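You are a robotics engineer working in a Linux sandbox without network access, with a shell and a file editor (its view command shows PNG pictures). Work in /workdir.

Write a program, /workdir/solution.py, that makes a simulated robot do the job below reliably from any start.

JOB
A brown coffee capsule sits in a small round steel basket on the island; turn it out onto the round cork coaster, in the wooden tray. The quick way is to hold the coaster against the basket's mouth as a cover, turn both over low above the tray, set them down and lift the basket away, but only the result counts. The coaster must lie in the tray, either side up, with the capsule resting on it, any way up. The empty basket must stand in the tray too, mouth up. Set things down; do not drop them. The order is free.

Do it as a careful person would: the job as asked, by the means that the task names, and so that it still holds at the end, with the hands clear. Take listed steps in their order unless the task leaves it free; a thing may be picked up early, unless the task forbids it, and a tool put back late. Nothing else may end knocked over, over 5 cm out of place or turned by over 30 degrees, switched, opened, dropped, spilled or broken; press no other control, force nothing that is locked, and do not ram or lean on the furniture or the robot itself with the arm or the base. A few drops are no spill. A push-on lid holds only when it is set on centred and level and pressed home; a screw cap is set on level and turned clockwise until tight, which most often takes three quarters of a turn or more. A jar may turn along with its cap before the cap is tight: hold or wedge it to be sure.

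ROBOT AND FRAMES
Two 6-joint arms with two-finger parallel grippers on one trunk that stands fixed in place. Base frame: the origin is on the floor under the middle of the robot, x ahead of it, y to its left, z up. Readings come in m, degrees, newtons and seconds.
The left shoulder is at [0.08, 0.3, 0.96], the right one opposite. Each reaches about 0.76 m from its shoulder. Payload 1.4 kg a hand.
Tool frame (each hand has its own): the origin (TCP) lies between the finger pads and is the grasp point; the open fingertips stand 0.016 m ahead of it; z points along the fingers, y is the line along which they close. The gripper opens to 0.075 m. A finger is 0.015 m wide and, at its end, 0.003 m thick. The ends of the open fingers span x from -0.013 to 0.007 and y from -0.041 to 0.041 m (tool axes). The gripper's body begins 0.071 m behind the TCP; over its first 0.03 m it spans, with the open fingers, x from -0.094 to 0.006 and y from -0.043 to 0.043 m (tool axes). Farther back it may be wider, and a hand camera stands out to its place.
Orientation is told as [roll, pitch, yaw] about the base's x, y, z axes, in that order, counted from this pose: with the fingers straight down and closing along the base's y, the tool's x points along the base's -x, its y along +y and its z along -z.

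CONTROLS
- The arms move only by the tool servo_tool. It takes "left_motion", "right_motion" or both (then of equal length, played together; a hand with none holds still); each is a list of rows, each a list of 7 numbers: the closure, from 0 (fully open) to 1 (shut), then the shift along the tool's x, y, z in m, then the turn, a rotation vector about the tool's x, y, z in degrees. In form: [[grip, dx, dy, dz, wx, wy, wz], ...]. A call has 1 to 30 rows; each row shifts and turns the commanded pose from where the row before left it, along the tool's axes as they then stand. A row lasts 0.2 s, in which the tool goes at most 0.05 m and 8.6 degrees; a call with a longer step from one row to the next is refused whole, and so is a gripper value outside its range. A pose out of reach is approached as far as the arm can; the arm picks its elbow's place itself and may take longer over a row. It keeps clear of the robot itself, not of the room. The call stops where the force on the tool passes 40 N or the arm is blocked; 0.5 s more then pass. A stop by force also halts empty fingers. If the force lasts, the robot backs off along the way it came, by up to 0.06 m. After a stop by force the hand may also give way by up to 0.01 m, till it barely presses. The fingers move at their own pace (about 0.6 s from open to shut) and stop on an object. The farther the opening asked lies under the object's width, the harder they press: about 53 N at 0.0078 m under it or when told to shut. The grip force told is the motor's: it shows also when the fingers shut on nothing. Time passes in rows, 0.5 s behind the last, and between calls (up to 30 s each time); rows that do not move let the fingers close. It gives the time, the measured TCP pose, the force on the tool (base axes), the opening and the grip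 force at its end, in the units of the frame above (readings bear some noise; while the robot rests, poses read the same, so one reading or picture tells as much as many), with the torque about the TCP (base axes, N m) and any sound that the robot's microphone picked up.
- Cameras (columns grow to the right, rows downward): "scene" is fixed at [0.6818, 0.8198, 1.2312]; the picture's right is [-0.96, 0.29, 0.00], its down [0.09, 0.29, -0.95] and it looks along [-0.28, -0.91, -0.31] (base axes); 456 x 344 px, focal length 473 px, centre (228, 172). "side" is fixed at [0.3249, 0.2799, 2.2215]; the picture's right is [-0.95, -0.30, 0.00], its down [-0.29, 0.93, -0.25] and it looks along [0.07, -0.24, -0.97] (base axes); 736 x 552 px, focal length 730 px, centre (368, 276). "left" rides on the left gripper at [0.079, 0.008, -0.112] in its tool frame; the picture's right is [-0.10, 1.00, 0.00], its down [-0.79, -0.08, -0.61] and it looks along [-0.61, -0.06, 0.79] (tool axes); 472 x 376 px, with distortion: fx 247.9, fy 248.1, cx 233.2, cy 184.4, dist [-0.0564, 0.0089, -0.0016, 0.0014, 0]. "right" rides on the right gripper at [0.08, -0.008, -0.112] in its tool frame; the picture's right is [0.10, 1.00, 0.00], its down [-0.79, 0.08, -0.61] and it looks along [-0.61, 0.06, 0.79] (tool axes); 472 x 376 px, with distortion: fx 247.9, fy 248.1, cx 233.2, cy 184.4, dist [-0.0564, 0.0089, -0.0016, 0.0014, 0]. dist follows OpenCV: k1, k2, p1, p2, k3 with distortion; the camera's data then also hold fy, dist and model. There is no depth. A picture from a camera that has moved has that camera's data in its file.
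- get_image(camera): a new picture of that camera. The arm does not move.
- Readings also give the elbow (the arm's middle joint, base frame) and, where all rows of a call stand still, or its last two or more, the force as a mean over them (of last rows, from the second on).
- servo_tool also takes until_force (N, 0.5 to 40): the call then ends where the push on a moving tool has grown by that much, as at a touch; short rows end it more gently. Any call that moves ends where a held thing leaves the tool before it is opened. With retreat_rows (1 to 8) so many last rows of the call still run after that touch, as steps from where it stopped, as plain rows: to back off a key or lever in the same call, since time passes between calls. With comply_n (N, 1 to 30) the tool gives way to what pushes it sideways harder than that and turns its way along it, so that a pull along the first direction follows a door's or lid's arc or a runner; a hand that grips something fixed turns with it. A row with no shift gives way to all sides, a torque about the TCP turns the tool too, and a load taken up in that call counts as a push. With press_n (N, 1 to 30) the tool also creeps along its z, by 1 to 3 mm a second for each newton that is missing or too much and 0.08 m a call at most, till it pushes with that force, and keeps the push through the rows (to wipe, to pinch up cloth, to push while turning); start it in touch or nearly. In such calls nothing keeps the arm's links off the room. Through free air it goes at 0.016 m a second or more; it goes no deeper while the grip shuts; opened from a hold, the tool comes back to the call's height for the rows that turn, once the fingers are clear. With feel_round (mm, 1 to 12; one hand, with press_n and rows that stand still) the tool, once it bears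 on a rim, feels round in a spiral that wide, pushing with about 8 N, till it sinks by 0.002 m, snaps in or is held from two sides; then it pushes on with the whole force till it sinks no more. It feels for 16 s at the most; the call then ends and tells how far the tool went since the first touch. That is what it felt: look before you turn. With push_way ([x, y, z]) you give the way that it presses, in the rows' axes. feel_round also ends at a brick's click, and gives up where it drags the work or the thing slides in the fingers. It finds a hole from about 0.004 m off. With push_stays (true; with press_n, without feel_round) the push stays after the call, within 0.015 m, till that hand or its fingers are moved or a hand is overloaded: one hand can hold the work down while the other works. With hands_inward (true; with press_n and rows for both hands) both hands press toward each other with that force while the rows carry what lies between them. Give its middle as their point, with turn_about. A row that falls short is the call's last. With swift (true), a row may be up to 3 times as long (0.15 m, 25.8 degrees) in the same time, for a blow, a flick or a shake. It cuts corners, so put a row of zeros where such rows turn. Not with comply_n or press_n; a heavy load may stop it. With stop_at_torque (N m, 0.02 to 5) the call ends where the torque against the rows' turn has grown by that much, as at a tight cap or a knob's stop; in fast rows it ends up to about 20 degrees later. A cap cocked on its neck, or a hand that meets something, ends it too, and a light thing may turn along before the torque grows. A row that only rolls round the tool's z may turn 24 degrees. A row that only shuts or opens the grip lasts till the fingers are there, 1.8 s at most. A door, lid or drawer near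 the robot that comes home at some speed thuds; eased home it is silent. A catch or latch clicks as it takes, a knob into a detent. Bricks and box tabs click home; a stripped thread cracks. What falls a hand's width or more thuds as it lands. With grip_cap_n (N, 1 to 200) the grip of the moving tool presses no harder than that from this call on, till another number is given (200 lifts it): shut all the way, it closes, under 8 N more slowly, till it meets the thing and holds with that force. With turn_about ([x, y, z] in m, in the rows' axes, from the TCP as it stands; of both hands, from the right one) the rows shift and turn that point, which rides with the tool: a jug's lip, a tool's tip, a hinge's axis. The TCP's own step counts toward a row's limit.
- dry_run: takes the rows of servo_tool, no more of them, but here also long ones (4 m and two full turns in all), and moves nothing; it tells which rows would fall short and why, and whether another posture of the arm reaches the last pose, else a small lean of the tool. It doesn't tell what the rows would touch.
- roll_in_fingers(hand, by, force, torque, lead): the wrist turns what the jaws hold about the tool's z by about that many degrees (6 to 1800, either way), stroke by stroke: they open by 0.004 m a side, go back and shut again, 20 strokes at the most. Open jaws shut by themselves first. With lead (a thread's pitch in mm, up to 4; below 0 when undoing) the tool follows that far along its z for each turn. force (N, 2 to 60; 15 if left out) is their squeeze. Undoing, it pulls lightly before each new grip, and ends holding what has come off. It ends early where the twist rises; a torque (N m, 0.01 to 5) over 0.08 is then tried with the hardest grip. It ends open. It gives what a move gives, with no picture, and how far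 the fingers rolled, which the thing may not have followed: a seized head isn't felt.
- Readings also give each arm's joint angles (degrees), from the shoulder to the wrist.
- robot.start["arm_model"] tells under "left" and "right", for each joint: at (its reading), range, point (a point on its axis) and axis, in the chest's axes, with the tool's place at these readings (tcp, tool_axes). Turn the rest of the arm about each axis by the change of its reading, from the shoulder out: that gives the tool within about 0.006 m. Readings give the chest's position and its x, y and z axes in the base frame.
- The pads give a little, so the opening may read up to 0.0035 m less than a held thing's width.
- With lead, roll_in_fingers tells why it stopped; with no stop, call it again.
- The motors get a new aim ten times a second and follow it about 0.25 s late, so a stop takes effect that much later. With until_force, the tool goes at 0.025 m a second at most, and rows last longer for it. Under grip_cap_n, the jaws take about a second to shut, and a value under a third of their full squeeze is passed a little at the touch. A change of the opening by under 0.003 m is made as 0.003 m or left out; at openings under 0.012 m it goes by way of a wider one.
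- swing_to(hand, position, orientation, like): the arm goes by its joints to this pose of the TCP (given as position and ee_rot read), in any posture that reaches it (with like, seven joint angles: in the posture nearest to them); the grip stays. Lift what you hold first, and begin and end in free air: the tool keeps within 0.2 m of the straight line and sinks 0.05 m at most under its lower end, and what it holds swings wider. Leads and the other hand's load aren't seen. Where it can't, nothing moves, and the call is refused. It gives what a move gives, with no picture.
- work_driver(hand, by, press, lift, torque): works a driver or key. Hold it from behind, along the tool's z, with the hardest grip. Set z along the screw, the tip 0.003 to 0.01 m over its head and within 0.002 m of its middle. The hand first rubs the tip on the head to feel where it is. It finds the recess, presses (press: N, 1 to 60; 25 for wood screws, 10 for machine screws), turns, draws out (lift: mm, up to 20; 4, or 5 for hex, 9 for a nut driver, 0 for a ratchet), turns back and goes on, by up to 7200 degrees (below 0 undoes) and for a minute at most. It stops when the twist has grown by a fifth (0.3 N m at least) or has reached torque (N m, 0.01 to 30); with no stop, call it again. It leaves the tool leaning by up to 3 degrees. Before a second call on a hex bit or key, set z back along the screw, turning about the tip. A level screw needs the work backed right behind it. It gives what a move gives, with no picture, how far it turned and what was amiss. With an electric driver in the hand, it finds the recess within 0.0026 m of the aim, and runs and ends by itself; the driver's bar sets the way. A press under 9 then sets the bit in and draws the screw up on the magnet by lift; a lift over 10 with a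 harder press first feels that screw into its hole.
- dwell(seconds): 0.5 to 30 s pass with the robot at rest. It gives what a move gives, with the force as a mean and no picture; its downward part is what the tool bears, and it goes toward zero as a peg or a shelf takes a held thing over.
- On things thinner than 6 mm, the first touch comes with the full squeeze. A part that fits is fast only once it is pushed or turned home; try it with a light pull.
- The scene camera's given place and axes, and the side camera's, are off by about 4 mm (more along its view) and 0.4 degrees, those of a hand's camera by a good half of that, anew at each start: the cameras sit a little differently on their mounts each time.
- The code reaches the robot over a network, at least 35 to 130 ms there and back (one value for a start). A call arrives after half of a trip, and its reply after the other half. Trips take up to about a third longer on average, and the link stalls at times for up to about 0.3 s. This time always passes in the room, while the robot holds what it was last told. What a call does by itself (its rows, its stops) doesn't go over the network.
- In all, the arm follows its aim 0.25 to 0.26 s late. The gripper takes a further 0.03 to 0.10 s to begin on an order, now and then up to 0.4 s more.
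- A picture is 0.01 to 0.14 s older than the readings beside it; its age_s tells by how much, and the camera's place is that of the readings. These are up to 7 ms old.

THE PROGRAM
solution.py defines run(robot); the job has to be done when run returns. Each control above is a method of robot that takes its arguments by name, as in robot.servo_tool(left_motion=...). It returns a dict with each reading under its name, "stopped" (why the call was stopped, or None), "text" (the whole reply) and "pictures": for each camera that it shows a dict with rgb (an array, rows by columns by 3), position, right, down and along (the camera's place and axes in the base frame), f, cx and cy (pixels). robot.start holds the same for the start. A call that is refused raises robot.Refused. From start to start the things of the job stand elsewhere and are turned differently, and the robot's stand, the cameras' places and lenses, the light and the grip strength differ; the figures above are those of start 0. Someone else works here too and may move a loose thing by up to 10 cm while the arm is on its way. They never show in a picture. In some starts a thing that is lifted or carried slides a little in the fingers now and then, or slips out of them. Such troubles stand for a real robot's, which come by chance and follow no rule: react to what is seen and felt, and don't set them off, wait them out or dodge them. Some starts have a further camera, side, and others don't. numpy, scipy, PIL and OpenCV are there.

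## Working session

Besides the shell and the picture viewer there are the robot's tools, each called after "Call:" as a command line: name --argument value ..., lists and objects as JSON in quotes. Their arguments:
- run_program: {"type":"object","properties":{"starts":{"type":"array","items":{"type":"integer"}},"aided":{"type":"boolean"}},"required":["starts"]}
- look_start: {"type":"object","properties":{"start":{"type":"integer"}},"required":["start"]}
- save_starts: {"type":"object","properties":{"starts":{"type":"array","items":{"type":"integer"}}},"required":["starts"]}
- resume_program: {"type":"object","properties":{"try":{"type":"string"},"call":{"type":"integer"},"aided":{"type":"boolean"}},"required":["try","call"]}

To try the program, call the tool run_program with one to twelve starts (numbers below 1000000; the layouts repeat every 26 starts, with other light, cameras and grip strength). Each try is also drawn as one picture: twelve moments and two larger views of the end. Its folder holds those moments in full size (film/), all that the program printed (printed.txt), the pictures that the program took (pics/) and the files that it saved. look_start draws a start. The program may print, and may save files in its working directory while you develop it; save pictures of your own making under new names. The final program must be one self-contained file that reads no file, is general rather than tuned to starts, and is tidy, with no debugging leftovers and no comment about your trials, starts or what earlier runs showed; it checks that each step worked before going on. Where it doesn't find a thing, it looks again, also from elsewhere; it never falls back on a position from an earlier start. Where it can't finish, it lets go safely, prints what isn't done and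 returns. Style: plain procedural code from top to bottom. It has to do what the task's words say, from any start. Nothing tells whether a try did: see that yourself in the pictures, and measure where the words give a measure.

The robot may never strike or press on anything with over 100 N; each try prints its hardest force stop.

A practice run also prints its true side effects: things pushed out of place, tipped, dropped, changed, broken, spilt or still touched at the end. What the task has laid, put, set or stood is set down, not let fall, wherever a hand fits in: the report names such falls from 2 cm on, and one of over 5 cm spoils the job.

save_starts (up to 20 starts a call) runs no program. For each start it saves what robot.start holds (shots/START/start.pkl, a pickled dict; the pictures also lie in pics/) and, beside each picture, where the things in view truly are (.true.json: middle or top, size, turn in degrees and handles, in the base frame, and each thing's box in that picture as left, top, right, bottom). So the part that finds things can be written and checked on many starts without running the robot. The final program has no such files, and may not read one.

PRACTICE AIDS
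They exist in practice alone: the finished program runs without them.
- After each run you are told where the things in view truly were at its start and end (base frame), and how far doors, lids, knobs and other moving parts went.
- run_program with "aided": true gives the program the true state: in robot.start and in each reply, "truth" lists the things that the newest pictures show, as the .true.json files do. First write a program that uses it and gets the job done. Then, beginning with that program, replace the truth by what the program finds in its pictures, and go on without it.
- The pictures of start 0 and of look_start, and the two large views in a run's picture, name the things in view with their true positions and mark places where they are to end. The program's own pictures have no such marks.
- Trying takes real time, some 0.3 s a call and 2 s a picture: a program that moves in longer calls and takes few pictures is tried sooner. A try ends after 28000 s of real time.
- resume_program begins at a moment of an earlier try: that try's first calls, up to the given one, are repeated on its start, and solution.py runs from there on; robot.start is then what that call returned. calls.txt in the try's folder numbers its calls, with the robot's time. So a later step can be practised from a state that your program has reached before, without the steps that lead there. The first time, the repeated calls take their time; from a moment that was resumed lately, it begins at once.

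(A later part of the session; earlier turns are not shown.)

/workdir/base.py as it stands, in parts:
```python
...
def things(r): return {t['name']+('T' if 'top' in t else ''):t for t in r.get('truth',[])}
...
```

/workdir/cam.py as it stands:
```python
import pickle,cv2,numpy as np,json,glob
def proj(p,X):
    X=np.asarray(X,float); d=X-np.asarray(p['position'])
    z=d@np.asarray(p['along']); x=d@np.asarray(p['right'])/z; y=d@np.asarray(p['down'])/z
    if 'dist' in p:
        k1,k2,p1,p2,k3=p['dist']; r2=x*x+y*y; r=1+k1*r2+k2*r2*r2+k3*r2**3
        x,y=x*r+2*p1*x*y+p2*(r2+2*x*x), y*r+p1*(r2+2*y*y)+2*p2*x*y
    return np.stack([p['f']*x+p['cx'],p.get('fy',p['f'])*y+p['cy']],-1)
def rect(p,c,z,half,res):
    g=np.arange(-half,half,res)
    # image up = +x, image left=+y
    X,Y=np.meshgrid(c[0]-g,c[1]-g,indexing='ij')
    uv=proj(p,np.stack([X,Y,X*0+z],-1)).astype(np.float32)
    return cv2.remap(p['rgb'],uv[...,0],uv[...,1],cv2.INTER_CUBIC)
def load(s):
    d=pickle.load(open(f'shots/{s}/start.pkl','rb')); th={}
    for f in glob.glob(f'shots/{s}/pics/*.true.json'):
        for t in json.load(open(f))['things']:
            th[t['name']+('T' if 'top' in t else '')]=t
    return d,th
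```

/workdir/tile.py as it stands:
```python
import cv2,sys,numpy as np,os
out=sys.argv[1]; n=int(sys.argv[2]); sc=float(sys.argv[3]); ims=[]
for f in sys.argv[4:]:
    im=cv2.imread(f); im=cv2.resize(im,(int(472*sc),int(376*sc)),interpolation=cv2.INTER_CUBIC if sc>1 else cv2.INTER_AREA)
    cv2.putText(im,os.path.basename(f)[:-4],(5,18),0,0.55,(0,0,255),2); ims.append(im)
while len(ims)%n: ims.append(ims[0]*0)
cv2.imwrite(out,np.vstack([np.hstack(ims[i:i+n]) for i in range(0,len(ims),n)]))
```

View /workdir/v/t.png

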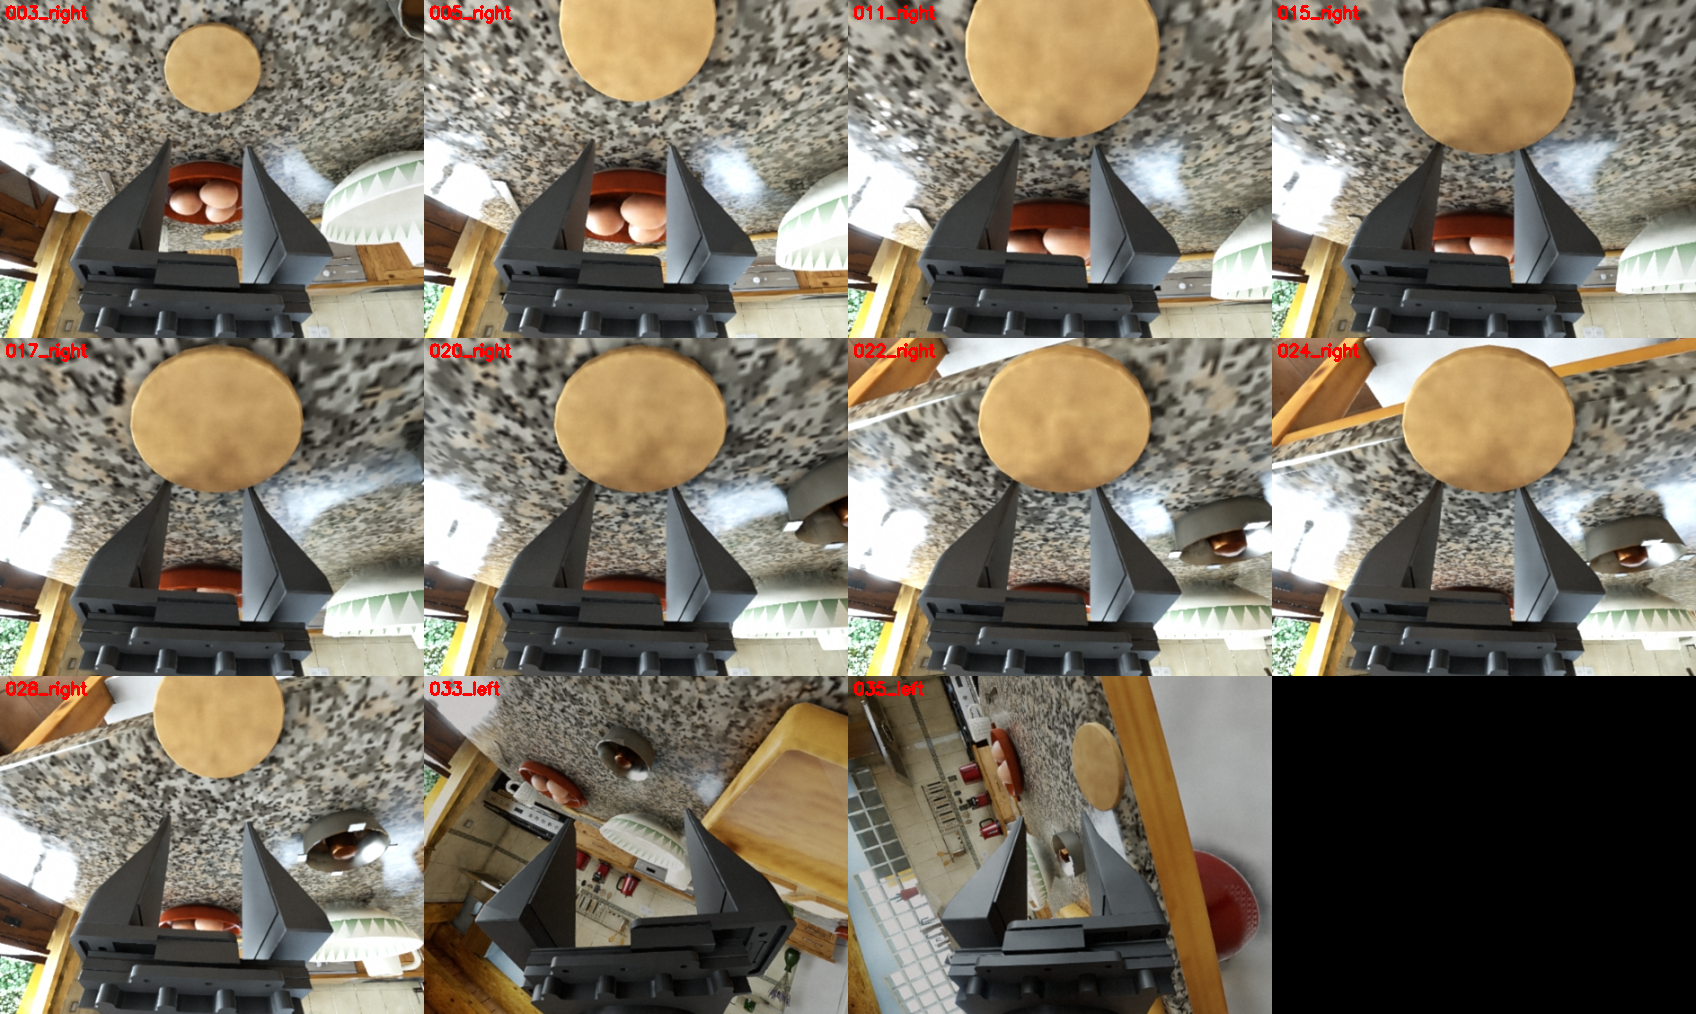

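```bash
cd /workdir; cat > truepose.py <<'E'
from cam import *
from scipy.spatial.transform import Rotation as Rot
from scipy.optimize import least_squares
import sys
def rd(f):
    p=json.load(open(f[:-4]+'.json')); p['rgb']=cv2.imread(f)[...,::-1].copy(); return p
def ortho(p,c,half,res,z=.875):
    g=np.arange(-half,half,res); X,Y=np.meshgrid(c[0]-g,c[1]-g,indexing='ij'); P=np.stack([X,Y,X*0+z],-1)
    d=P-p['position']; zz=d@np.array(p['along']); uv=proj(p,P).astype(np.float32)
    ok=(zz>.6*np.linalg.norm(d,axis=-1)); uv[~ok]=-10
    return cv2.remap(cv2.cvtColor(p['rgb'],cv2.COLOR_RGB2GRAY),uv[...,0],uv[...,1],cv2.INTER_CUBIC),P,uv
def truepose(p,ref):
    c=(.5,-.05); res=.0012
    a,P,uv=ortho(p,c,.5,res); b,_,_=ortho(ref,c,.5,res)
    a=cv2.GaussianBlur(a,(0,0),1.0)
    s=cv2.SIFT_create(contrastThreshold=.02); ka,da=s.detectAndCompute(a,None); kb,db=s.detectAndCompute(b,None)
    pa=np.array([k.pt for k in ka]); pb=np.array([k.pt for k in kb])
    mask=(np.linalg.norm(pa[:,None]-pb[None],axis=-1)<.06/res).astype(np.uint8)
    m=[x[0] for x in cv2.BFMatcher().knnMatch(da,db,2,mask) if len(x)==2 and x[0].distance<.8*x[1].distance]
    A=np.float32([pa[x.queryIdx] for x in m]);B=np.float32([pb[x.trainIdx] for x in m])
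    H,inl=cv2.findHomography(A,B,cv2.RANSAC,2.); inl=inl[:,0]>0
    W=lambda q:np.c_[c[0]+.5-q[:,1]*res,c[1]+.5-q[:,0]*res,np.full(len(q),.875)]
    px=proj(p,W(A[inl])); X=W(B[inl])
    def mk(x):
        R=Rot.from_rotvec(x[3:]).as_matrix(); q=dict(p); q['position']=np.array(p['position'])+x[:3]
        for k in('right','down','along'): q[k]=R@p[k]
        return q
    r=least_squares(lambda x:(proj(mk(x),X)-px).ravel(),np.zeros(6),loss='soft_l1')
    return r.x,inl.sum(),mk(r.x)
if __name__=='__main__':
  np.set_printoptions(precision=1,suppress=True)
  for d in sys.argv[1:]:
    ref=rd(d+'/pics/000_side.png')
    for f in sorted(glob.glob(d+'/pics/*_right.png')+glob.glob(d+'/pics/*_left.png')):
        if '000_' in f: continue
        p=rd(f)
        try: x,n,q=truepose(p,ref)
        except Exception as e: print(f,'fail'); continue
        side=1 if 'left' in f else -1
        Rc=np.array([p['right'],p['down'],p['along']]).T
        Rt=np.array([[.1*-side,1,0],[-.79,-.08*side,-.61],[-.61,-.06*side,.79]]).T
        tcp=Rc@Rt.T@-np.array([.079,.008*side,-.112])
        print(f,n,'cam mm',x[:3]*1000,'deg',np.degrees(x[3:]),'tcp mm',(x[:3]+np.cross(x[3:],tcp))*1000)
E
python3 truepose.py runs/003_start3 runs/007_start13; python3 truepose.py runs/004_start10 runs/005_start19 | awk 'NR%3==0'
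```

```text
runs/003_start3/pics/006_right.png 540 cam mm [-1.8  0.1 -1.3] deg [-0.8 -2.9  1.5] tcp mm [2.5 1.3 3.3]
runs/003_start3/pics/008_right.png 297 cam mm [-1.3  0.1 -0.7] deg [-0.8 -2.8  1.5] tcp mm [2.9 1.4 3.8]
runs/003_start3/pics/012_right.png 219 cam mm [-1.5  0.1 -0.7] deg [-0.8 -2.9  1.5] tcp mm [2.8 1.3 3.8]
runs/003_start3/pics/014_right.png 114 cam mm [-1.1  0.1 -0.8] deg [-0.9 -2.8  1.5] tcp mm [3.2 1.3 3.7]
runs/003_start3/pics/019_right.png 224 cam mm [-1.3  0.  -1. ] deg [-0.8 -2.8  1.5] tcp mm [3.  1.2 3.5]
runs/003_start3/pics/021_right.png 330 cam mm [-1.3  0.9 -0.9] deg [-0.8 -2.8  1.8] tcp mm [2.9 2.4 3.4]
runs/007_start13/pics/003_right.png 365 cam mm [ 5.4 -3.5 -3.1] deg [ 1.9  2.8 -0.4] tcp mm [ 1.4 -1.7 -9.3]
runs/007_start13/pics/005_right.png 194 cam mm [ 5.1 -1.5 -3.2] deg [ 1.9  2.8 -0.2] tcp mm [ 1.2  0.7 -9.6]
runs/007_start13/pics/011_right.png 94 cam mm [ 4.7 -2.1 -2.7] deg [ 1.9  2.8 -0.2] tcp mm [ 0.8  0.1 -9.1]
runs/007_start13/pics/015_right.png 93 cam mm [ 5.2 -3.8 -3.6] deg [ 1.7  2.8 -0.5] tcp mm [  1.4  -2.6 -10. ]
runs/007_start13/pics/017_right.png 98 cam mm [ 5.3 -4.3 -3.5] deg [ 1.5  2.8 -0.5] tcp mm [ 1.4 -3.2 -9.9]
runs/007_start13/pics/020_right.png 53 cam mm [ 5.4 -5.2 -4. ] deg [ 1.3  2.7 -0.4] tcp mm [  1.7  -4.2 -10. ]
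runs/007_start13/pics/022_right.png 67 cam mm [ 5.5 -5.4 -4. ] deg [ 1.   2.8 -0.4] tcp mm [  1.6  -4.9 -10. ]
runs/007_start13/pics/024_right.png 58 cam mm [ 6.  -6.3 -4.3] deg [ 0.9  2.8 -0.3] tcp mm [  2.2  -5.8 -10.3]
runs/007_start13/pics/028_right.png 198 cam mm [ 5.2 -3.8 -4.3] deg [ 1.1  2.9 -0.2] tcp mm [  1.2  -2.7 -10.2]
runs/007_start13/pics/033_left.png 179 cam mm [-1.5 -0.1 -4.3] deg [ 1.2 -1.9 -1.1] tcp mm [-0.6 -1.7 -0.3]
runs/007_start13/pics/035_left.png 59 cam mm [-3.4 -4.  -8.1] deg [ 1.3 -1.8 -0.5] tcp mm [-1.9 -4.1 -3.7]
runs/004_start10/pics/010_right.png 112 cam mm [-5.1  5.9 -3. ] deg [ 1.3 -1.  -2.7] tcp mm [-2.4  3.5 -0.9]
runs/004_start10/pics/023_right.png 105 cam mm [-5.6  7.2 -3.3] deg [ 1.3 -1.  -2.5] tcp mm [-2.9  5.2 -1.2]
runs/004_start10/pics/034_right.png 214 cam mm [-5.5  6.2 -3.6] deg [ 1.3 -0.9 -2.8] tcp mm [-2.8  3.9 -1.5]
runs/004_start10/pics/044_right.png 177 cam mm [-5.9  7.3 -4.6] deg [ 0.9 -1.2 -2.7] tcp mm [-2.7  5.3 -2.8]
runs/004_start10/pics/057_right.png 98 cam mm [-5.3  7.  -2.2] deg [ 1.8 -0.9 -2.1] tcp mm [-3.3  4.8  0.4]
runs/005_start19/pics/008_right.png 114 cam mm [-1.1  0.5 -2.6] deg [-0.4 -1.2  2.9] tcp mm [-0.5  4.2 -1. ]
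runs/005_start19/pics/015_right.png 206 cam mm [-0.5  1.  -2.8] deg [-0.6 -1.3  2.9] tcp mm [ 0.2  4.7 -1. ]
runs/005_start19/pics/028_right.png 122 cam mm [-1.   1.5 -3.6] deg [-0.1 -1.2  3.1] tcp mm [ 0.   5.5 -2. ]
runs/005_start19/pics/038_right.png 283 cam mm [-0.7  1.  -4.4] deg [-0.  -1.3  2.9] tcp mm [ 0.7  4.7 -2.7]
runs/005_start19/pics/048_right.png 139 cam mm [-1.   1.3 -1.3] deg [-1.  -1.4  2.9] tcp mm [-0.9  5.5  0.7]
```

```bash
cd /workdir; mkdir -p src; cat > src/a_motion.py <<'E'
import cv2
import numpy as np
from scipy.optimize import least_squares, minimize
from scipy.spatial.transform import Rotation

# Sizes of the furniture and the things (m).
TOP = 0.875
TRAY_OUTER, TRAY_INNER = np.array([0.135, 0.18]), np.array([0.12, 0.165])
TRAY_FLOOR, TRAY_RIM = TOP + 0.009, TOP + 0.04
COASTER_R, COASTER_H = 0.042, 0.007
BASKET_R, BASKET_H, BASKET_FLOOR = 0.039, 0.027, 0.004
CAPSULE_R, CAPSULE_TOP_R, CAPSULE_H = 0.015, 0.0115, 0.026

# The grippers.
OPENING, TIP = 0.075, 0.016
FINGERS_DOWN = np.diag([-1.0, 1.0, -1.0])
UP = np.array([0.0, 0.0, 1.0])
SIDE = {"left": 1, "right": -1}

state = {}


# ---------------------------------------------------------------- geometry

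def norm(v):
    return float(np.linalg.norm(v))


def heading(degrees):
    a = np.radians(degrees)
    return np.array([np.cos(a), np.sin(a), 0.0])


def bearing(v):
    return float(np.degrees(np.arctan2(v[1], v[0])))


def at_height(p, z):
    return np.array([p[0], p[1], z])


def turn(rotvec):
    return Rotation.from_rotvec(rotvec).as_matrix()


def rotvec(matrix):
    return Rotation.from_matrix(matrix).as_rotvec()


def attitude(azimuth, lean, spin=0.0):
    """Tool axes with the fingers leaning from straight down toward an azimuth, then spun about themselves."""
    return (Rotation.from_euler("ZY", [azimuth, -lean], degrees=True).as_matrix()
            @ FINGERS_DOWN @ turn(np.radians(spin) * UP))


# ---------------------------------------------------------------- arm model

def forward(hand, angles):
    """Tool place, tool axes and Jacobian at these joint angles (radians)."""
    arm = state["arms"][hand]
    rot, shift, axes, points = np.eye(3), state["chest"].copy(), [], []
    for axis, point, change in zip(arm["axis"], arm["point"], angles - arm["at"]):
        axes.append(rot @ axis)
        points.append(shift + rot @ point)
        step = cv2.Rodrigues(axis * change)[0]
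        shift, rot = shift + rot @ (point - step @ point), rot @ step
    place, axes = shift + rot @ arm["tcp"], np.array(axes)
    return place, rot @ arm["tool"], np.hstack([np.cross(axes, place - np.array(points)), 0.2 * axes]).T


def solve_arm(hand, place, axes):
    """Joint angles that reach a read pose with some room to spare, or None."""
    arm = state["arms"][hand]
    angles = np.radians([0.0, 30.0, 90.0, 20.0, 90.0, 0.0])
    angles[0] = np.radians(azimuth_from(hand, place)) * arm["axis"][0][2]
    for _ in range(60):
        p, r, jac = forward(hand, angles)
        error = np.r_[place - p, 0.2 * rotvec(axes @ r.T)]
        if norm(error) < 2e-4:
            return angles
        step = np.linalg.solve(jac.T @ jac + 1e-4 * np.eye(6), jac.T @ error)
        angles = np.clip(angles + step * min(1.0, 0.5 / max(norm(step), 1e-9)), arm["low"], arm["high"])
    return None


def arm_base(hand):
    return at_height(state["chest"] + state["arms"][hand]["point"][0], 0.0)


def azimuth_from(hand, place):
    return bearing(place - arm_base(hand))


def reachable(hand, place, axes):
    return solve_arm(hand, *as_read(hand, place, axes)) is not None


def set_up(robot):
    start = robot.start
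    state.clear()
    state.update(robot=robot, reading=start, chest=np.array(start["chest position"]),
                 arms={}, aim={}, grip={}, error={}, map=[])
    for hand in SIDE:
        model = start["arm_model"][hand]
        used = [i for i, axis in enumerate(model["axis"]) if norm(axis) > 0.5]
        limits = np.array(model["range"])[used] + [2.0, -2.0]
        limits[2, 0] = 15.0
        state["arms"][hand] = {
            "axis": [np.array(model["axis"][i]) / norm(model["axis"][i]) for i in used],
            "point": np.array(model["point"])[used], "at": np.radians(model["at"])[used], "used": used,
            "low": np.radians(limits[:, 0]), "high": np.radians(limits[:, 1]),
            "tcp": np.array(model["tcp"]), "tool": Rotation.from_matrix(np.array(model["tool_axes"]).T).as_matrix()}
        state["aim"][hand] = read_pose(hand)
        state["grip"][hand] = 0.0
        state["error"][hand] = (np.zeros(3), np.eye(3))


# ---------------------------------------------------------------- motion

def read_pose(hand):
    reading = state["reading"]
    axes = Rotation.from_euler("xyz", reading[hand + "_ee_rot"], degrees=True).as_matrix() @ FINGERS_DOWN
    return np.array(reading[hand + "_position"]), axes


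def true_pose(hand):
    """The read pose, put right by what the hand's camera last showed."""
    (place, axes), (shift, rot) = read_pose(hand), state["error"][hand]
    return place + shift, rot @ axes


def true_aim(hand):
    (place, axes), (shift, rot) = state["aim"][hand], state["error"][hand]
    return place + shift, rot @ axes


def as_read(hand, place, axes):
    shift, rot = state["error"][hand]
    return place - shift, rot.T @ axes


def width(hand):
    return state["reading"][hand + "_width"]


def play(hand, poses, grips=None, **options):
    """Send the hand through read poses, one a row. False if it was stopped or fell short."""
    grips = [state["grip"][hand]] * len(poses) if grips is None else grips
    for first in range(0, len(poses), 30):
        place, axes = state["aim"][hand]
        rows = []
        for (p, r), grip in zip(poses[first:first + 30], grips[first:first + 30]):
            rows.append([float(v) for v in (grip, *(axes.T @ (p - place)), *np.degrees(rotvec(axes.T @ r)))])
            place, axes = p, r
        state["reading"] = state["robot"].servo_tool(**{hand + "_motion": rows}, **options)
        state["aim"][hand], state["grip"][hand] = (place, axes), rows[-1][0]
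        DEBUG_move(hand)
        if state["reading"]["stopped"] or norm(read_pose(hand)[0] - place) > 0.035:
            state["aim"][hand] = read_pose(hand)
            return False
    return True


def move(hand, place, axes=None, step=0.02, **options):
    """Straight line to a true pose."""
    p0, r0 = state["aim"][hand]
    p1, r1 = as_read(hand, place, true_aim(hand)[1] if axes is None else axes)
    swing = rotvec(r1 @ r0.T)
    count = int(max(1, np.ceil(norm(p1 - p0) / step), np.ceil(np.degrees(norm(swing)) / min(7.0, 250 * step))))
    return play(hand, [(p0 + (p1 - p0) * t, turn(swing * t) @ r0) for t in np.linspace(0, 1, count + 1)[1:]],
                **options)


def nudge(hand, shift, step=0.02):
    return move(hand, true_aim(hand)[0] + shift, step=step)


def settle(hand, place, within=0.002):
    """Take up the lag of the soft joints till the tool stands at a true place."""
    for _ in range(3):
        lag = place - true_pose(hand)[0]
        if norm(lag) < within:
            break
        allowed = np.clip(true_aim(hand)[0] + lag - place, -0.012, 0.012)
        move(hand, place + allowed, step=0.006)
    return norm(place - true_pose(hand)[0])


def travel(hand, place, axes):
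    """Free move by the joints, for a hand that is clear above the things."""
    goal = solve_arm(hand, *as_read(hand, place, axes))
    if goal is None:
        return False
    now = np.radians(state["reading"][hand + "_joint angles"])[state["arms"][hand]["used"]]
    floor = min(read_pose(hand)[0][2], place[2])
    poses = [state["aim"][hand]]
    path = [forward(hand, now + (goal - now) * t)[:2] for t in np.linspace(0, 1, 151)[1:]]
    path = [(at_height(p, max(p[2], floor)), r) for p, r in path[:-1]] + [path[-1]]
    for pose, following in zip(path, path[1:]):
        if norm(following[0] - poses[-1][0]) > 0.04 or np.degrees(norm(rotvec(following[1] @ poses[-1][1].T))) > 7.5:
            poses.append(pose)
    return play(hand, poses[1:] + path[-1:])


def set_opening(hand, opening, rows=1, **options):
    grips = np.linspace(state["grip"][hand], np.clip(1 - opening / OPENING, 0, 1), rows + 1)[1:]
    return play(hand, [state["aim"][hand]] * rows, list(grips), **options)
E
cat > src/dbg.py <<'E'
import pickle, time
np.set_printoptions(precision=4,suppress=True,linewidth=170)
DBG={'log':[],'T':{},'verbose':True}
def DEBUG_move(h):
    r=state['reading']; p,R=true_pose(h); cp,cR=true_aim(h)
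    if DBG['verbose'] or r['stopped']:
        print(f"  {h[0]} t={r['time_s']:.1f} p={p} lag={((p-cp)*1000).round(1)} re={np.degrees(rotvec(R@cR.T)).round(1)} F={r[h+'_contact_force']} w={r[h+'_width']} gf={r[h+'_gripper_force']} q={np.round(r[h+'_joint angles']).astype(int)} {(r['stopped'] or '')[:150]}")
    extra=[l for l in r['text'].split('\n') if not l.startswith(('time_s','left_','right_','chest','left joints','right joints','stopped'))]
    if extra: print('   TEXT',extra)
def DEBUG_pic(c,r,tag=''):
    DBG['log'].append((tag,c,r)); 
    pickle.dump((tag,c,r),open('p%03d.pkl'%len(DBG['log']),'wb'))
    DBG['T'].update({t['name']+('T' if 'top' in t else ''):t for t in r.get('truth',[])})
def snap(c,tag=''):
    r=state['robot'].get_image(camera=c); state['reading']=r; DEBUG_pic(c,r,tag); return r
def tell(n): t=DBG['T'][n]; print('   TRUE',n,t['centre'],'yaw',t['yaw'],'tilt',t['tilt'],t['foot_top_z']); return np.array(t['centre'])
E
cat > r.py <<'E'
exec(open('src/a_motion.py').read())
import pickle,types,time
set_up(types.SimpleNamespace(start=pickle.load(open('shots/13/start.pkl','rb'))))
for tag,c,r in pickle.load(open('runs/007_start13/log.pkl','rb')):
    state['reading']=r
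    p,R,_=forward(c,np.radians(r[c+'_joint angles'])[state['arms'][c]['used']]); a,b=read_pose(c)
    t=time.time(); q=solve_arm(c,a,b)
    print(((p-a)*1000).round(1),np.degrees(rotvec(R@b.T)).round(1),np.degrees(q).round(0),r[c+'_joint angles'],round(time.time()-t,3))
for z in (1.05,1.1,1.15,1.2):
  for x,y in [(.3,-.3),(.33,-.1),(.33,.05),(.4,-.2),(.4,0)]:
    p=np.array([x,y,z]); print(p,[l for l in range(0,50,5) if reachable('right',p,attitude(azimuth_from('right',p),l))][:1],[l for l in range(0,50,5) if reachable('right',p,attitude(0,l))][:1])
E
python3 r.py
```

```text
Traceback (most recent call last):
  File "/workdir/r.py", line 6, in <module>
    p,R,_=forward(c,np.radians(r[c+'_joint angles'])[state['arms'][c]['used']]); a,b=read_pose(c)
                               ~^^^^^^^^^^^^^^^^^^^
KeyError: 'right_joint angles'
```

```bash
cd /workdir; sed -i "s/; state\['reading'\]=r; DEBUG_pic/; DEBUG_pic/" src/dbg.py; cat > r.py <<'E'
exec(open('src/a_motion.py').read())
import pickle,types,time
set_up(types.SimpleNamespace(start=pickle.load(open('shots/13/start.pkl','rb'))))
print(pickle.load(open('runs/007_start13/log.pkl','rb'))[0][2].keys())
t=time.time()
for z in (1.05,1.1,1.15,1.2):
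  for x,y in [(.3,-.3),(.33,-.1),(.33,.05),(.4,-.2),(.4,0)]:
    p=np.array([x,y,z]); print(p,[l for l in range(0,50,5) if reachable('right',p,attitude(azimuth_from('right',p),l))][:1],[l for l in range(0,50,5) if reachable('right',p,attitude(0,l))][:1])
print(time.time()-t)
p=np.array([0.256,-0.1819,0.958]); print(np.degrees(solve_arm('left',p,attitude(-30,65,-90))))
E
python3 r.py
```

```text
dict_keys(['stopped', 'text', 'taken', 'truth', 'pictures'])
[ 0.3  -0.3   1.05] [10] [10]
[ 0.33 -0.1   1.05] [10] [15]
[0.33 0.05 1.05] [20] [30]
[ 0.4  -0.2   1.05] [15] [15]
[0.4  0.   1.05] [25] [30]
[ 0.3 -0.3  1.1] [20] [20]
[ 0.33 -0.1   1.1 ] [20] [25]
[0.33 0.05 1.1 ] [30] [45]
[ 0.4 -0.2  1.1] [25] [25]
[0.4 0.  1.1] [30] [40]
[ 0.3  -0.3   1.15] [35] [35]
[ 0.33 -0.1   1.15] [30] [40]
[0.33 0.05 1.15] [40] []
[ 0.4  -0.2   1.15] [35] [35]
[0.4  0.   1.15] [40] []
[ 0.3 -0.3  1.2] [45] [45]
[ 0.33 -0.1   1.2 ] [40] []
[0.33 0.05 1.2 ] [] []
[ 0.4 -0.2  1.2] [45] [45]
[0.4 0.  1.2] [] []
3.458477258682251
[ 76.6622819   19.25729271 118.00041931 -13.07150403 131.23830171
 114.12533688]
```

```bash
cd /workdir; cat > e4.py <<'E'
def run(robot):
    set_up(robot); DBG['verbose']=False
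    DEBUG_pic('start',robot.start)
    for h,s in SIDE.items():
        p=read_pose(h)[0]
        if p[2]<1: move(h,at_height(p,.99),step=.04)
    for h,s in SIDE.items():
        for x,y,az,lean,spin in [(.33,.33,0,14,0),(.36,.08,20,18,0),(.45,.10,22,26,65),(.45,.33,0,20,90)]:
            ok=travel(h,np.array([x,s*y,1.05]),attitude(-s*az,lean,s*spin))
            print(h,x,y,ok); snap(h,'survey')
        print(travel(h,np.array([.24,s*.52,1.04]),attitude(s*45,20)))
E
cat src/a_motion.py src/dbg.py e4.py > solution.py
```

```text
(no output)
```

Call:
run_program --starts '[0,1]' --aided true

```text
start 0: the program ran to its end; ended at 27 s after 20 calls; force stops 0; side effects: none; picture: runs/008_start0/film.png
truly, at the start (base frame, m): cork coaster middle [0.541, -0.309, 0.878], turned 172.0 degrees; wooden tray top [0.52, 0.199, 0.884], turned -89.0 degrees; coffee capsule middle [0.56, -0.12, 0.892], turned -90.0 degrees; moka basket middle [0.56, -0.12, 0.888], turned -90.0 degrees; wooden tray middle [0.52, 0.199, 0.895], turned -89.0 degrees
truly, at the end (base frame, m): cork coaster middle [0.541, -0.309, 0.878], turned 172.0 degrees; wooden tray top [0.52, 0.199, 0.884], turned -89.0 degrees; coffee capsule middle [0.56, -0.12, 0.892], turned -90.0 degrees; moka basket middle [0.56, -0.12, 0.888], turned -90.0 degrees; wooden tray middle [0.52, 0.199, 0.895], turned -89.0 degrees
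left 0.33 0.33 True
left 0.36 0.08 True
left 0.45 0.1 True
left 0.45 0.33 True
True
right 0.33 0.33 True
right 0.36 0.08 True
right 0.45 0.1 True
right 0.45 0.33 True
True

start 1: the program ran to its end; ended at 27 s after 19 calls; force stops 0; side effects: none; picture: runs/008_start1/film.png
truly, at the start (base frame, m): cork coaster middle [0.466, -0.143, 0.878], turned 127.0 degrees; wooden tray top [0.475, 0.305, 0.884], turned -85.0 degrees; coffee capsule middle [0.51, -0.02, 0.892], turned -90.0 degrees; moka basket middle [0.51, -0.02, 0.888], turned -90.0 degrees; wooden tray middle [0.475, 0.305, 0.895], turned -85.0 degrees; egg middle [0.733, -0.217, 0.9], turned 167.0 degrees; earthenware dish middle [0.75, -0.24, 0.891], turned 85.0 degrees
truly, at the end (base frame, m): cork coaster middle [0.466, -0.143, 0.878], turned 127.0 degrees; wooden tray top [0.475, 0.305, 0.884], turned -85.0 degrees; coffee capsule middle [0.51, -0.02, 0.892], turned -90.0 degrees; moka basket middle [0.51, -0.02, 0.888], turned -90.0 degrees; wooden tray middle [0.475, 0.305, 0.895], turned -85.0 degrees
left 0.33 0.33 True
left 0.36 0.08 True
left 0.45 0.1 True
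left 0.45 0.33 True
True
right 0.33 0.33 True
right 0.36 0.08 True
right 0.45 0.1 True
right 0.45 0.33 True
True
```

```bash
cd /workdir; ds=$(ls -d runs/* | tail -2); for d in $ds; do cat $d/printed.txt | cut -c1-300; done; python3 tile.py v/t.png 4 .9 $(for d in $ds; do ls $d/pics/*_{right,left}.png | grep -v 000_; done)
```

```text
left 0.33 0.33 True
left 0.36 0.08 True
left 0.45 0.1 True
left 0.45 0.33 True
True
right 0.33 0.33 True
right 0.36 0.08 True
right 0.45 0.1 True
right 0.45 0.33 True
True
left 0.33 0.33 True
left 0.36 0.08 True
left 0.45 0.1 True
left 0.45 0.33 True
True
right 0.33 0.33 True
right 0.36 0.08 True
right 0.45 0.1 True
right 0.45 0.33 True
True
```

View /workdir/v/t.png

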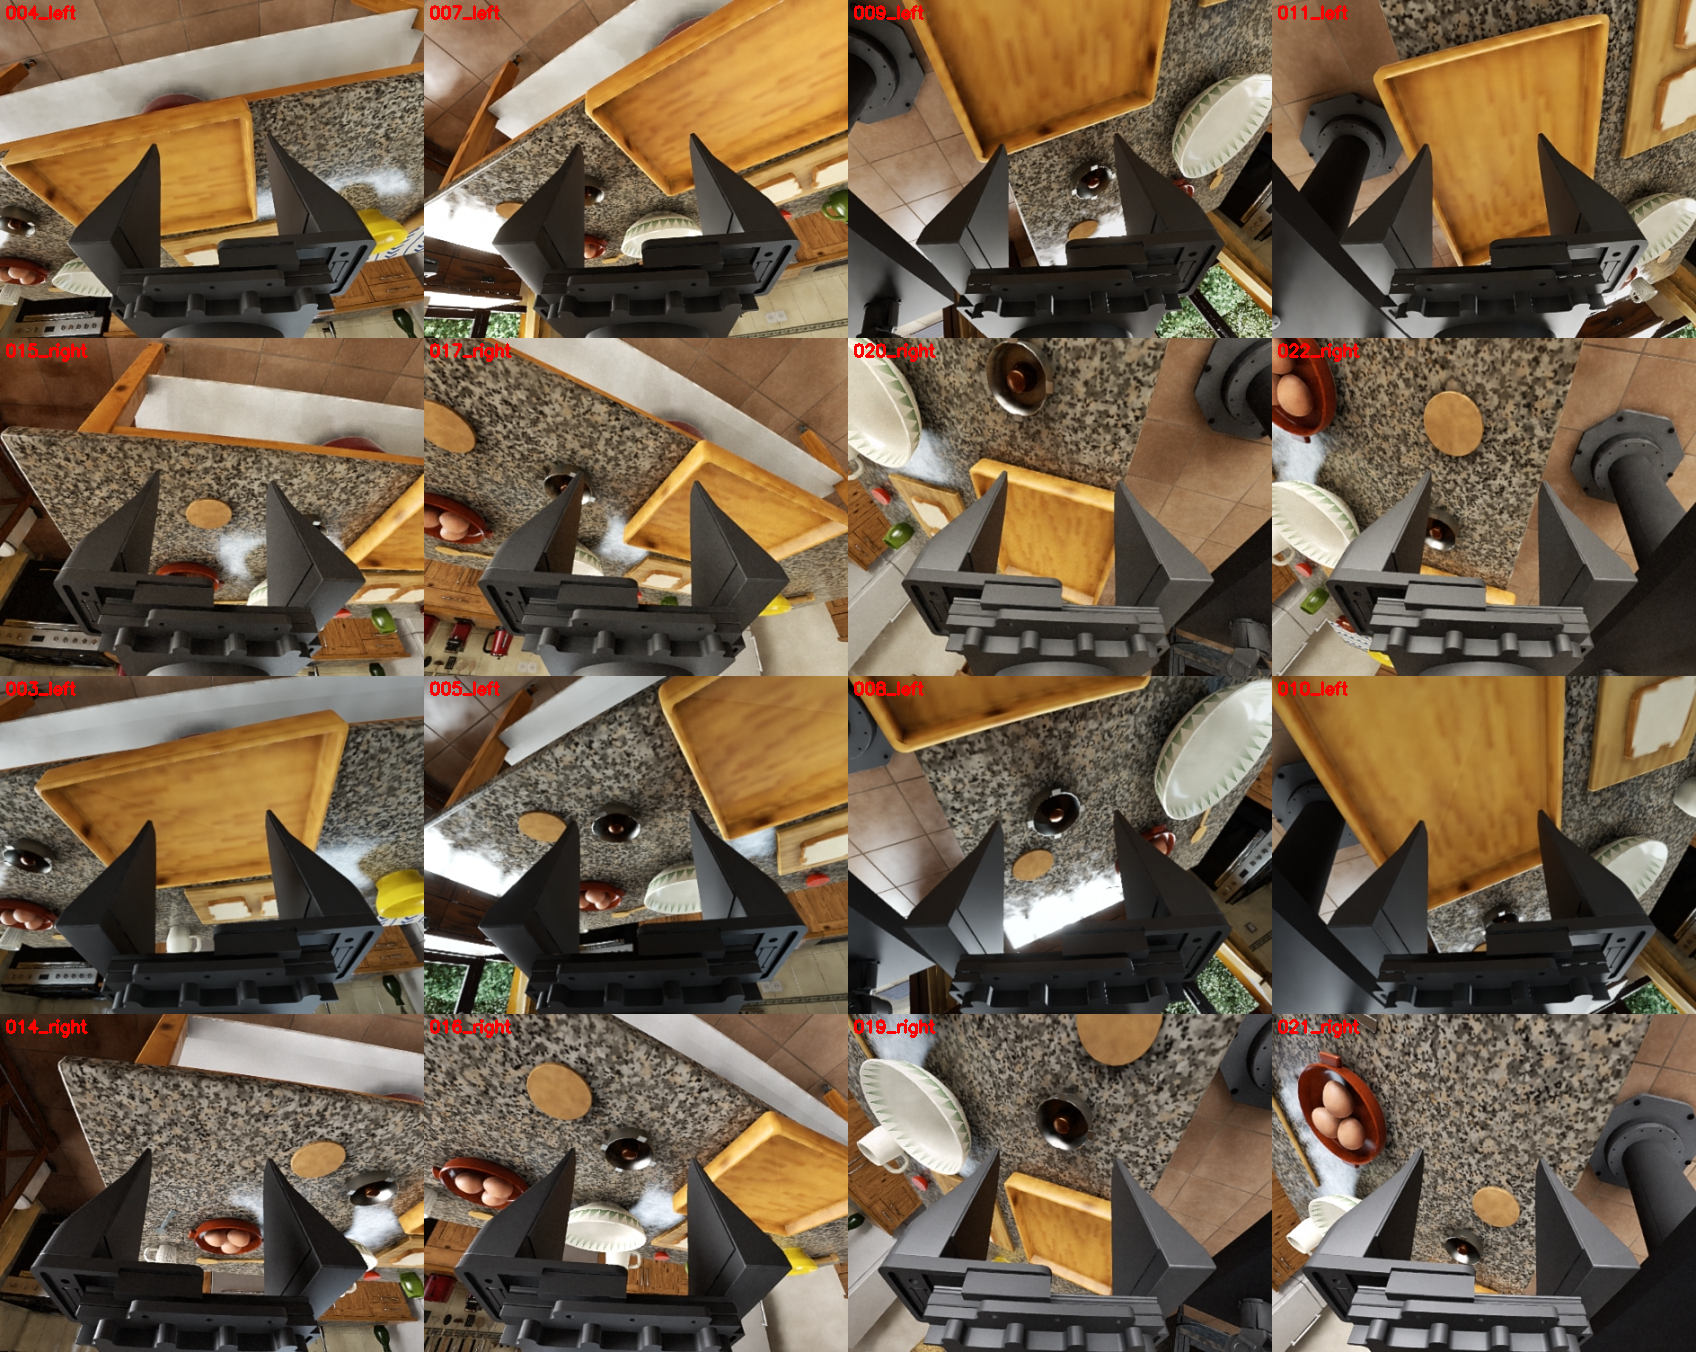

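```bash
cd /workdir; cat > src/b_map.py <<'E'


# ---------------------------------------------------------------- cameras

def take_picture(hand):
    """A picture of a hand's camera with the readings that belong to it."""
    reply = state["robot"].get_image(camera=hand)
    DEBUG_pic(hand, reply)
    picture = reply["pictures"][hand]
    angles = np.radians(state["reading"][hand + "_joint angles"])[state["arms"][hand]["used"]]
    tcp, tool = read_pose(hand)
    axes = Rotation.from_matrix(np.array([picture["right"], picture["down"], picture["along"]]).T).as_matrix()
    view = {"hand": hand, "rgb": np.ascontiguousarray(picture["rgb"]), "read": (np.array(picture["position"]), axes),
            "lens": np.array([[picture["f"], 0, picture["cx"]], [0, picture.get("fy", picture["f"]), picture["cy"]],
                              [0, 0, 1.0]]),
            "dist": np.array(picture.get("dist", np.zeros(5)), float), "tcp": tcp, "tool": tool,
            "jacobian": forward(hand, angles)[2]}
    place_view(view, np.zeros(6))
    view["free"] = not_hidden(view, width(hand))
    return view


def place_view(view, error):
    """Set the camera's pose from an error of the tool's reading: a shift and a turn about the TCP."""
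    rot, (place, axes) = cv2.Rodrigues(error[3:])[0], view["read"]
    view.update(error=error, place=view["tcp"] + error[:3] + rot @ (place - view["tcp"]), axes=rot @ axes)


def project(view, points):
    local = (np.asarray(points) - view["place"]) @ view["axes"]
    depth = np.maximum(local[..., 2], 0.55 * np.linalg.norm(local, axis=-1))
    x, y = local[..., 0] / depth, local[..., 1] / depth
    k1, k2, p1, p2, k3 = view["dist"]
    r2 = x * x + y * y
    radial = 1 + r2 * (k1 + r2 * (k2 + r2 * k3))
    x, y = x * radial + 2 * p1 * x * y + p2 * (r2 + 2 * x * x), y * radial + p1 * (r2 + 2 * y * y) + 2 * p2 * x * y
    pixels = np.stack([x, y], -1) * np.diag(view["lens"])[:2] + view["lens"][:2, 2]
    return np.where(local[..., 2:] < depth[..., None], -1e3, pixels)


def sight_lines(view, pixels):
    flat = cv2.undistortPoints(np.asarray(pixels, float).reshape(-1, 1, 2), view["lens"], view["dist"])[:, 0]
    return np.c_[flat, np.ones(len(flat))]


def on_level(view, lines, z):
    rays = lines @ view["axes"].T
    return view["place"] + rays * ((z - view["place"][2]) / np.minimum(rays[:, 2:], -1e-3))


def sample(image, pixels):
    flat = np.asarray(pixels, np.float32).reshape(-1, 2)
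    grid = np.resize(flat, (-(-len(flat) // 1000), 1000, 2))
    values = cv2.remap(image, grid, None, cv2.INTER_LINEAR).reshape((-1,) + image.shape[2:])
    return values[:len(flat)].reshape(pixels.shape[:-1] + image.shape[2:])


def not_hidden(view, opening):
    """1 where the picture shows the room, 0 where it shows the gripper."""
    free = np.ones(view["rgb"].shape[:2], np.uint8)
    parts = [[(x, y, z) for x in (-0.09, -0.017) for y in (-0.05, 0.05) for z in (-0.064, -0.14)]]
    for side in (-1, 1):
        outline = [(0.008, -0.004, 0.019), (0.008, 0.007, 0.019), (-0.015, -0.004, 0.019), (-0.015, 0.007, 0.019),
                   (-0.02, -0.004, -0.07), (-0.02, 0.038, -0.066), (-0.06, -0.004, -0.07), (-0.06, 0.04, -0.07)]
        parts.append([(x, side * (opening / 2 + y), z) for x, y, z in outline])
    for part in parts:
        local = (view["tcp"] + np.array(part) @ view["tool"].T - view["place"]) @ view["axes"]
        local[:, 2] = np.maximum(local[:, 2], 0.01)
        pixels = (local / local[:, 2:]) @ view["lens"].T
        cv2.fillConvexPoly(free, cv2.convexHull(pixels[:, :2].astype(np.int32)), 0)
    free[[0, -1]], free[:, [0, -1]] = 0, 0
    return free.astype(np.float32)


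def level_grid(low, high, cell, z):
    x, y = np.meshgrid(np.arange(low[0], high[0], cell), np.arange(low[1], high[1], cell), indexing="ij")
    return np.stack([x, y, np.full_like(x, z)], -1)


def pixel_size(view, points):
    """The long side of what one pixel covers of a level surface."""
    offset = points - view["place"]
    return (offset @ view["axes"][:, 2]) ** 2 / (view["lens"][0, 0] * np.maximum(-offset[..., 2], 1e-3))


def warmth(view):
    """How far each pixel is from grey toward orange: about 0 on granite and steel, over 0.4 on cork and wood."""
    if "warmth" not in view:
        rgb = view["rgb"].astype(np.float32)
        view["warmth"] = (rgb[..., 0] - rgb[..., 2]) / (rgb[..., 0] + 25)
    return view["warmth"]


# ---------------------------------------------------------------- map of the island's top

def find_marks(view):
    """Speckles of the granite, described as seen from straight above."""
    cell = 0.0012
    grid = level_grid(WORK_LOW - 0.05, WORK_HIGH + 0.1, cell, TOP)
    pixels = project(view, grid)
    grey = cv2.cvtColor(view["rgb"], cv2.COLOR_RGB2GRAY)
    near = view["place"][2] - TOP < 0.2
    flat = cv2.GaussianBlur(sample(cv2.GaussianBlur(grey, (0, 0), 0.8) if near else grey, pixels), (0, 0), 0.8)
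    usable = view["free"] * (cv2.blur(warmth(view), (9, 9)) < 0.4)
    usable = ((sample(usable, pixels) > 0.9) & (pixel_size(view, grid) < 0.0035)).astype(np.uint8)
    sift = cv2.SIFT_create(contrastThreshold=0.025)
    spots = {(k.pt, k.size): k for k in sift.detect(flat, cv2.erode(usable, np.ones((7, 7), np.uint8)))}
    for spot in spots.values():
        spot.angle = 0.0
    spots, looks = sift.compute(flat, list(spots.values())) if spots else ([], None)
    places = grid[0, 0] + cell * np.array([(k.pt[1] - 0.25, k.pt[0] - 0.25, 0) for k in spots]).reshape(-1, 3)
    view["marks"] = project(view, places)
    view["looks"] = looks
    view["lines"] = sight_lines(view, view["marks"]) if len(places) else places


def match_marks(first, second, within):
    """Index pairs of the speckles that two pictures share."""
    if min(len(first["lines"]), len(second["lines"])) < 12:
        return np.zeros((0, 2), int)
    a, b = (on_level(v, v["lines"], TOP)[:, :2].astype(np.float32) for v in (first, second))
    close = (np.abs(a[:, None, 0] - b[:, 0]) < within) & (np.abs(a[:, None, 1] - b[:, 1]) < within)
    found = cv2.BFMatcher().knnMatch(first["looks"], second["looks"], 2, close.astype(np.uint8))
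    pairs = np.array([(m[0].queryIdx, m[0].trainIdx) for m in found
                      if len(m) == 2 and m[0].distance < min(0.8 * m[1].distance, 300)]).reshape(-1, 2)
    if len(pairs) >= 12:
        good = cv2.findHomography(a[pairs[:, 0]] * 1e3, b[pairs[:, 1]] * 1e3, cv2.RANSAC, 1.8)[1]
        if good is not None and good.sum() >= 12:
            pairs = pairs[good[:, 0] > 0]
            return pairs[::len(pairs) // 150 + 1]
    return np.zeros((0, 2), int)


def misfit(first, second, pairs):
    """Pixel distances between shared speckles, softened against wrong matches."""
    gap = project(first, on_level(second, second["lines"][pairs[:, 1]], TOP)) - first["marks"][pairs[:, 0]]
    return (gap / (1 + (gap ** 2).sum(1, keepdims=True)) ** 0.25).ravel()


def expected_error(hand, jacobian):
    return jacobian @ state["offsets"][hand] / [1, 1, 1, 0.2, 0.2, 0.2]


def build_map(views):
    """Fit the joints' offsets so that all pictures agree on the granite, and keep the pictures as the map."""
    for view in views:
        find_marks(view)
    links = [(a, b, match_marks(a, b, 0.07)) for i, a in enumerate(views) for b in views[:i]]
    links = [link for link in links if len(link[2])]

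    def residuals(x):
        state["offsets"] = {hand: x[6 * i:6 * i + 6] * JOINT_SPREAD for i, hand in enumerate(SIDE)}
        for view, rest in zip(views, x[12:].reshape(-1, 6)):
            place_view(view, expected_error(view["hand"], view["jacobian"]) + rest * POSE_SPREAD)
        return np.concatenate([x] + [misfit(*link) for link in links]
                              + [misfit(b, a, pairs[:, ::-1]) for a, b, pairs in links])

    residuals(least_squares(residuals, np.zeros(12 + 6 * len(views)), max_nfev=25).x)
    state["map"] = views
    return len(links)


def look(hand):
    """Take a picture, find its true pose on the map and correct the hand's reading by it."""
    view = take_picture(hand)
    expected = expected_error(hand, view["jacobian"])
    place_view(view, expected)
    find_marks(view)
    links = [(other, match_marks(view, other, 0.025)) for other in state["map"]]

    def residuals(x):
        place_view(view, expected + x * POSE_SPREAD)
        return np.concatenate([x] + [0.7 * misfit(view, other, pairs) for other, pairs in links if len(pairs)])

    residuals(least_squares(residuals, np.zeros(6), max_nfev=25).x)
    view["matched"] = sum(len(pairs) for _, pairs in links)
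    state["error"][hand] = (view["error"][:3], turn(view["error"][3:]))
    return view
E
python3 - <<'E'
s=open('/workdir/src/a_motion.py').read()
s=s.replace('''state = {}
''','''# The part of the island that the arms can work on, and how far the readings may be off.
WORK_LOW, WORK_HIGH = np.array([0.25, -0.5]), np.array([0.72, 0.55])
JOINT_SPREAD = np.radians([0.6, 0.6, 0.6, 1.8, 1.8, 1.8])
POSE_SPREAD = np.array([0.0025, 0.0025, 0.0025, 0.008, 0.008, 0.008])

state = {}
''')
s=s.replace('''arms={}, aim={}, grip={}, error={}, map=[])''','''arms={}, aim={}, grip={}, error={}, map=[], offsets={hand: np.zeros(6) for hand in SIDE})''')
s=s.replace('''    goal = solve_arm(hand, *as_read(hand, place, axes))
    if goal is None:
        return False
''','''    goal = solve_arm(hand, *as_read(hand, place, axes))
    if goal is None:
        return False
    error = expected_error(hand, forward(hand, goal)[2])
    state["error"][hand] = (error[:3], turn(error[3:]))
    refined = solve_arm(hand, *as_read(hand, place, axes))
    goal = goal if refined is None else refined
''')
open('/workdir/src/a_motion.py','w').write(s)
s=open('/workdir/src/dbg.py').read()
s=s.replace("pickle.dump((tag,c,r),","pickle.dump((tag,c,r,state['reading']),")
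open('/workdir/src/dbg.py','w').write(s)
E
cat > e4.py <<'E'
def run(robot):
    set_up(robot); DBG['verbose']=False
    DEBUG_pic('start',robot.start)
    for h,s in SIDE.items():
        p=read_pose(h)[0]
        if p[2]<1: move(h,at_height(p,.99),step=.04)
    for h,s in SIDE.items():
        for x,y,az,lean,spin in [(.36,.33,0,14,0),(.38,.08,20,18,0),(.45,.16,20,26,70),(.45,.38,-5,20,90)]:
            ok=travel(h,np.array([x,s*y,1.05]),attitude(-s*az,lean,s*spin))
            print(h,x,y,ok); snap(h,'survey')
        print(travel(h,np.array([.24,s*.52,1.04]),attitude(s*45,20)))
E
cat src/a_motion.py src/b_map.py src/dbg.py e4.py > solution.py
```

```text
(no output)
```

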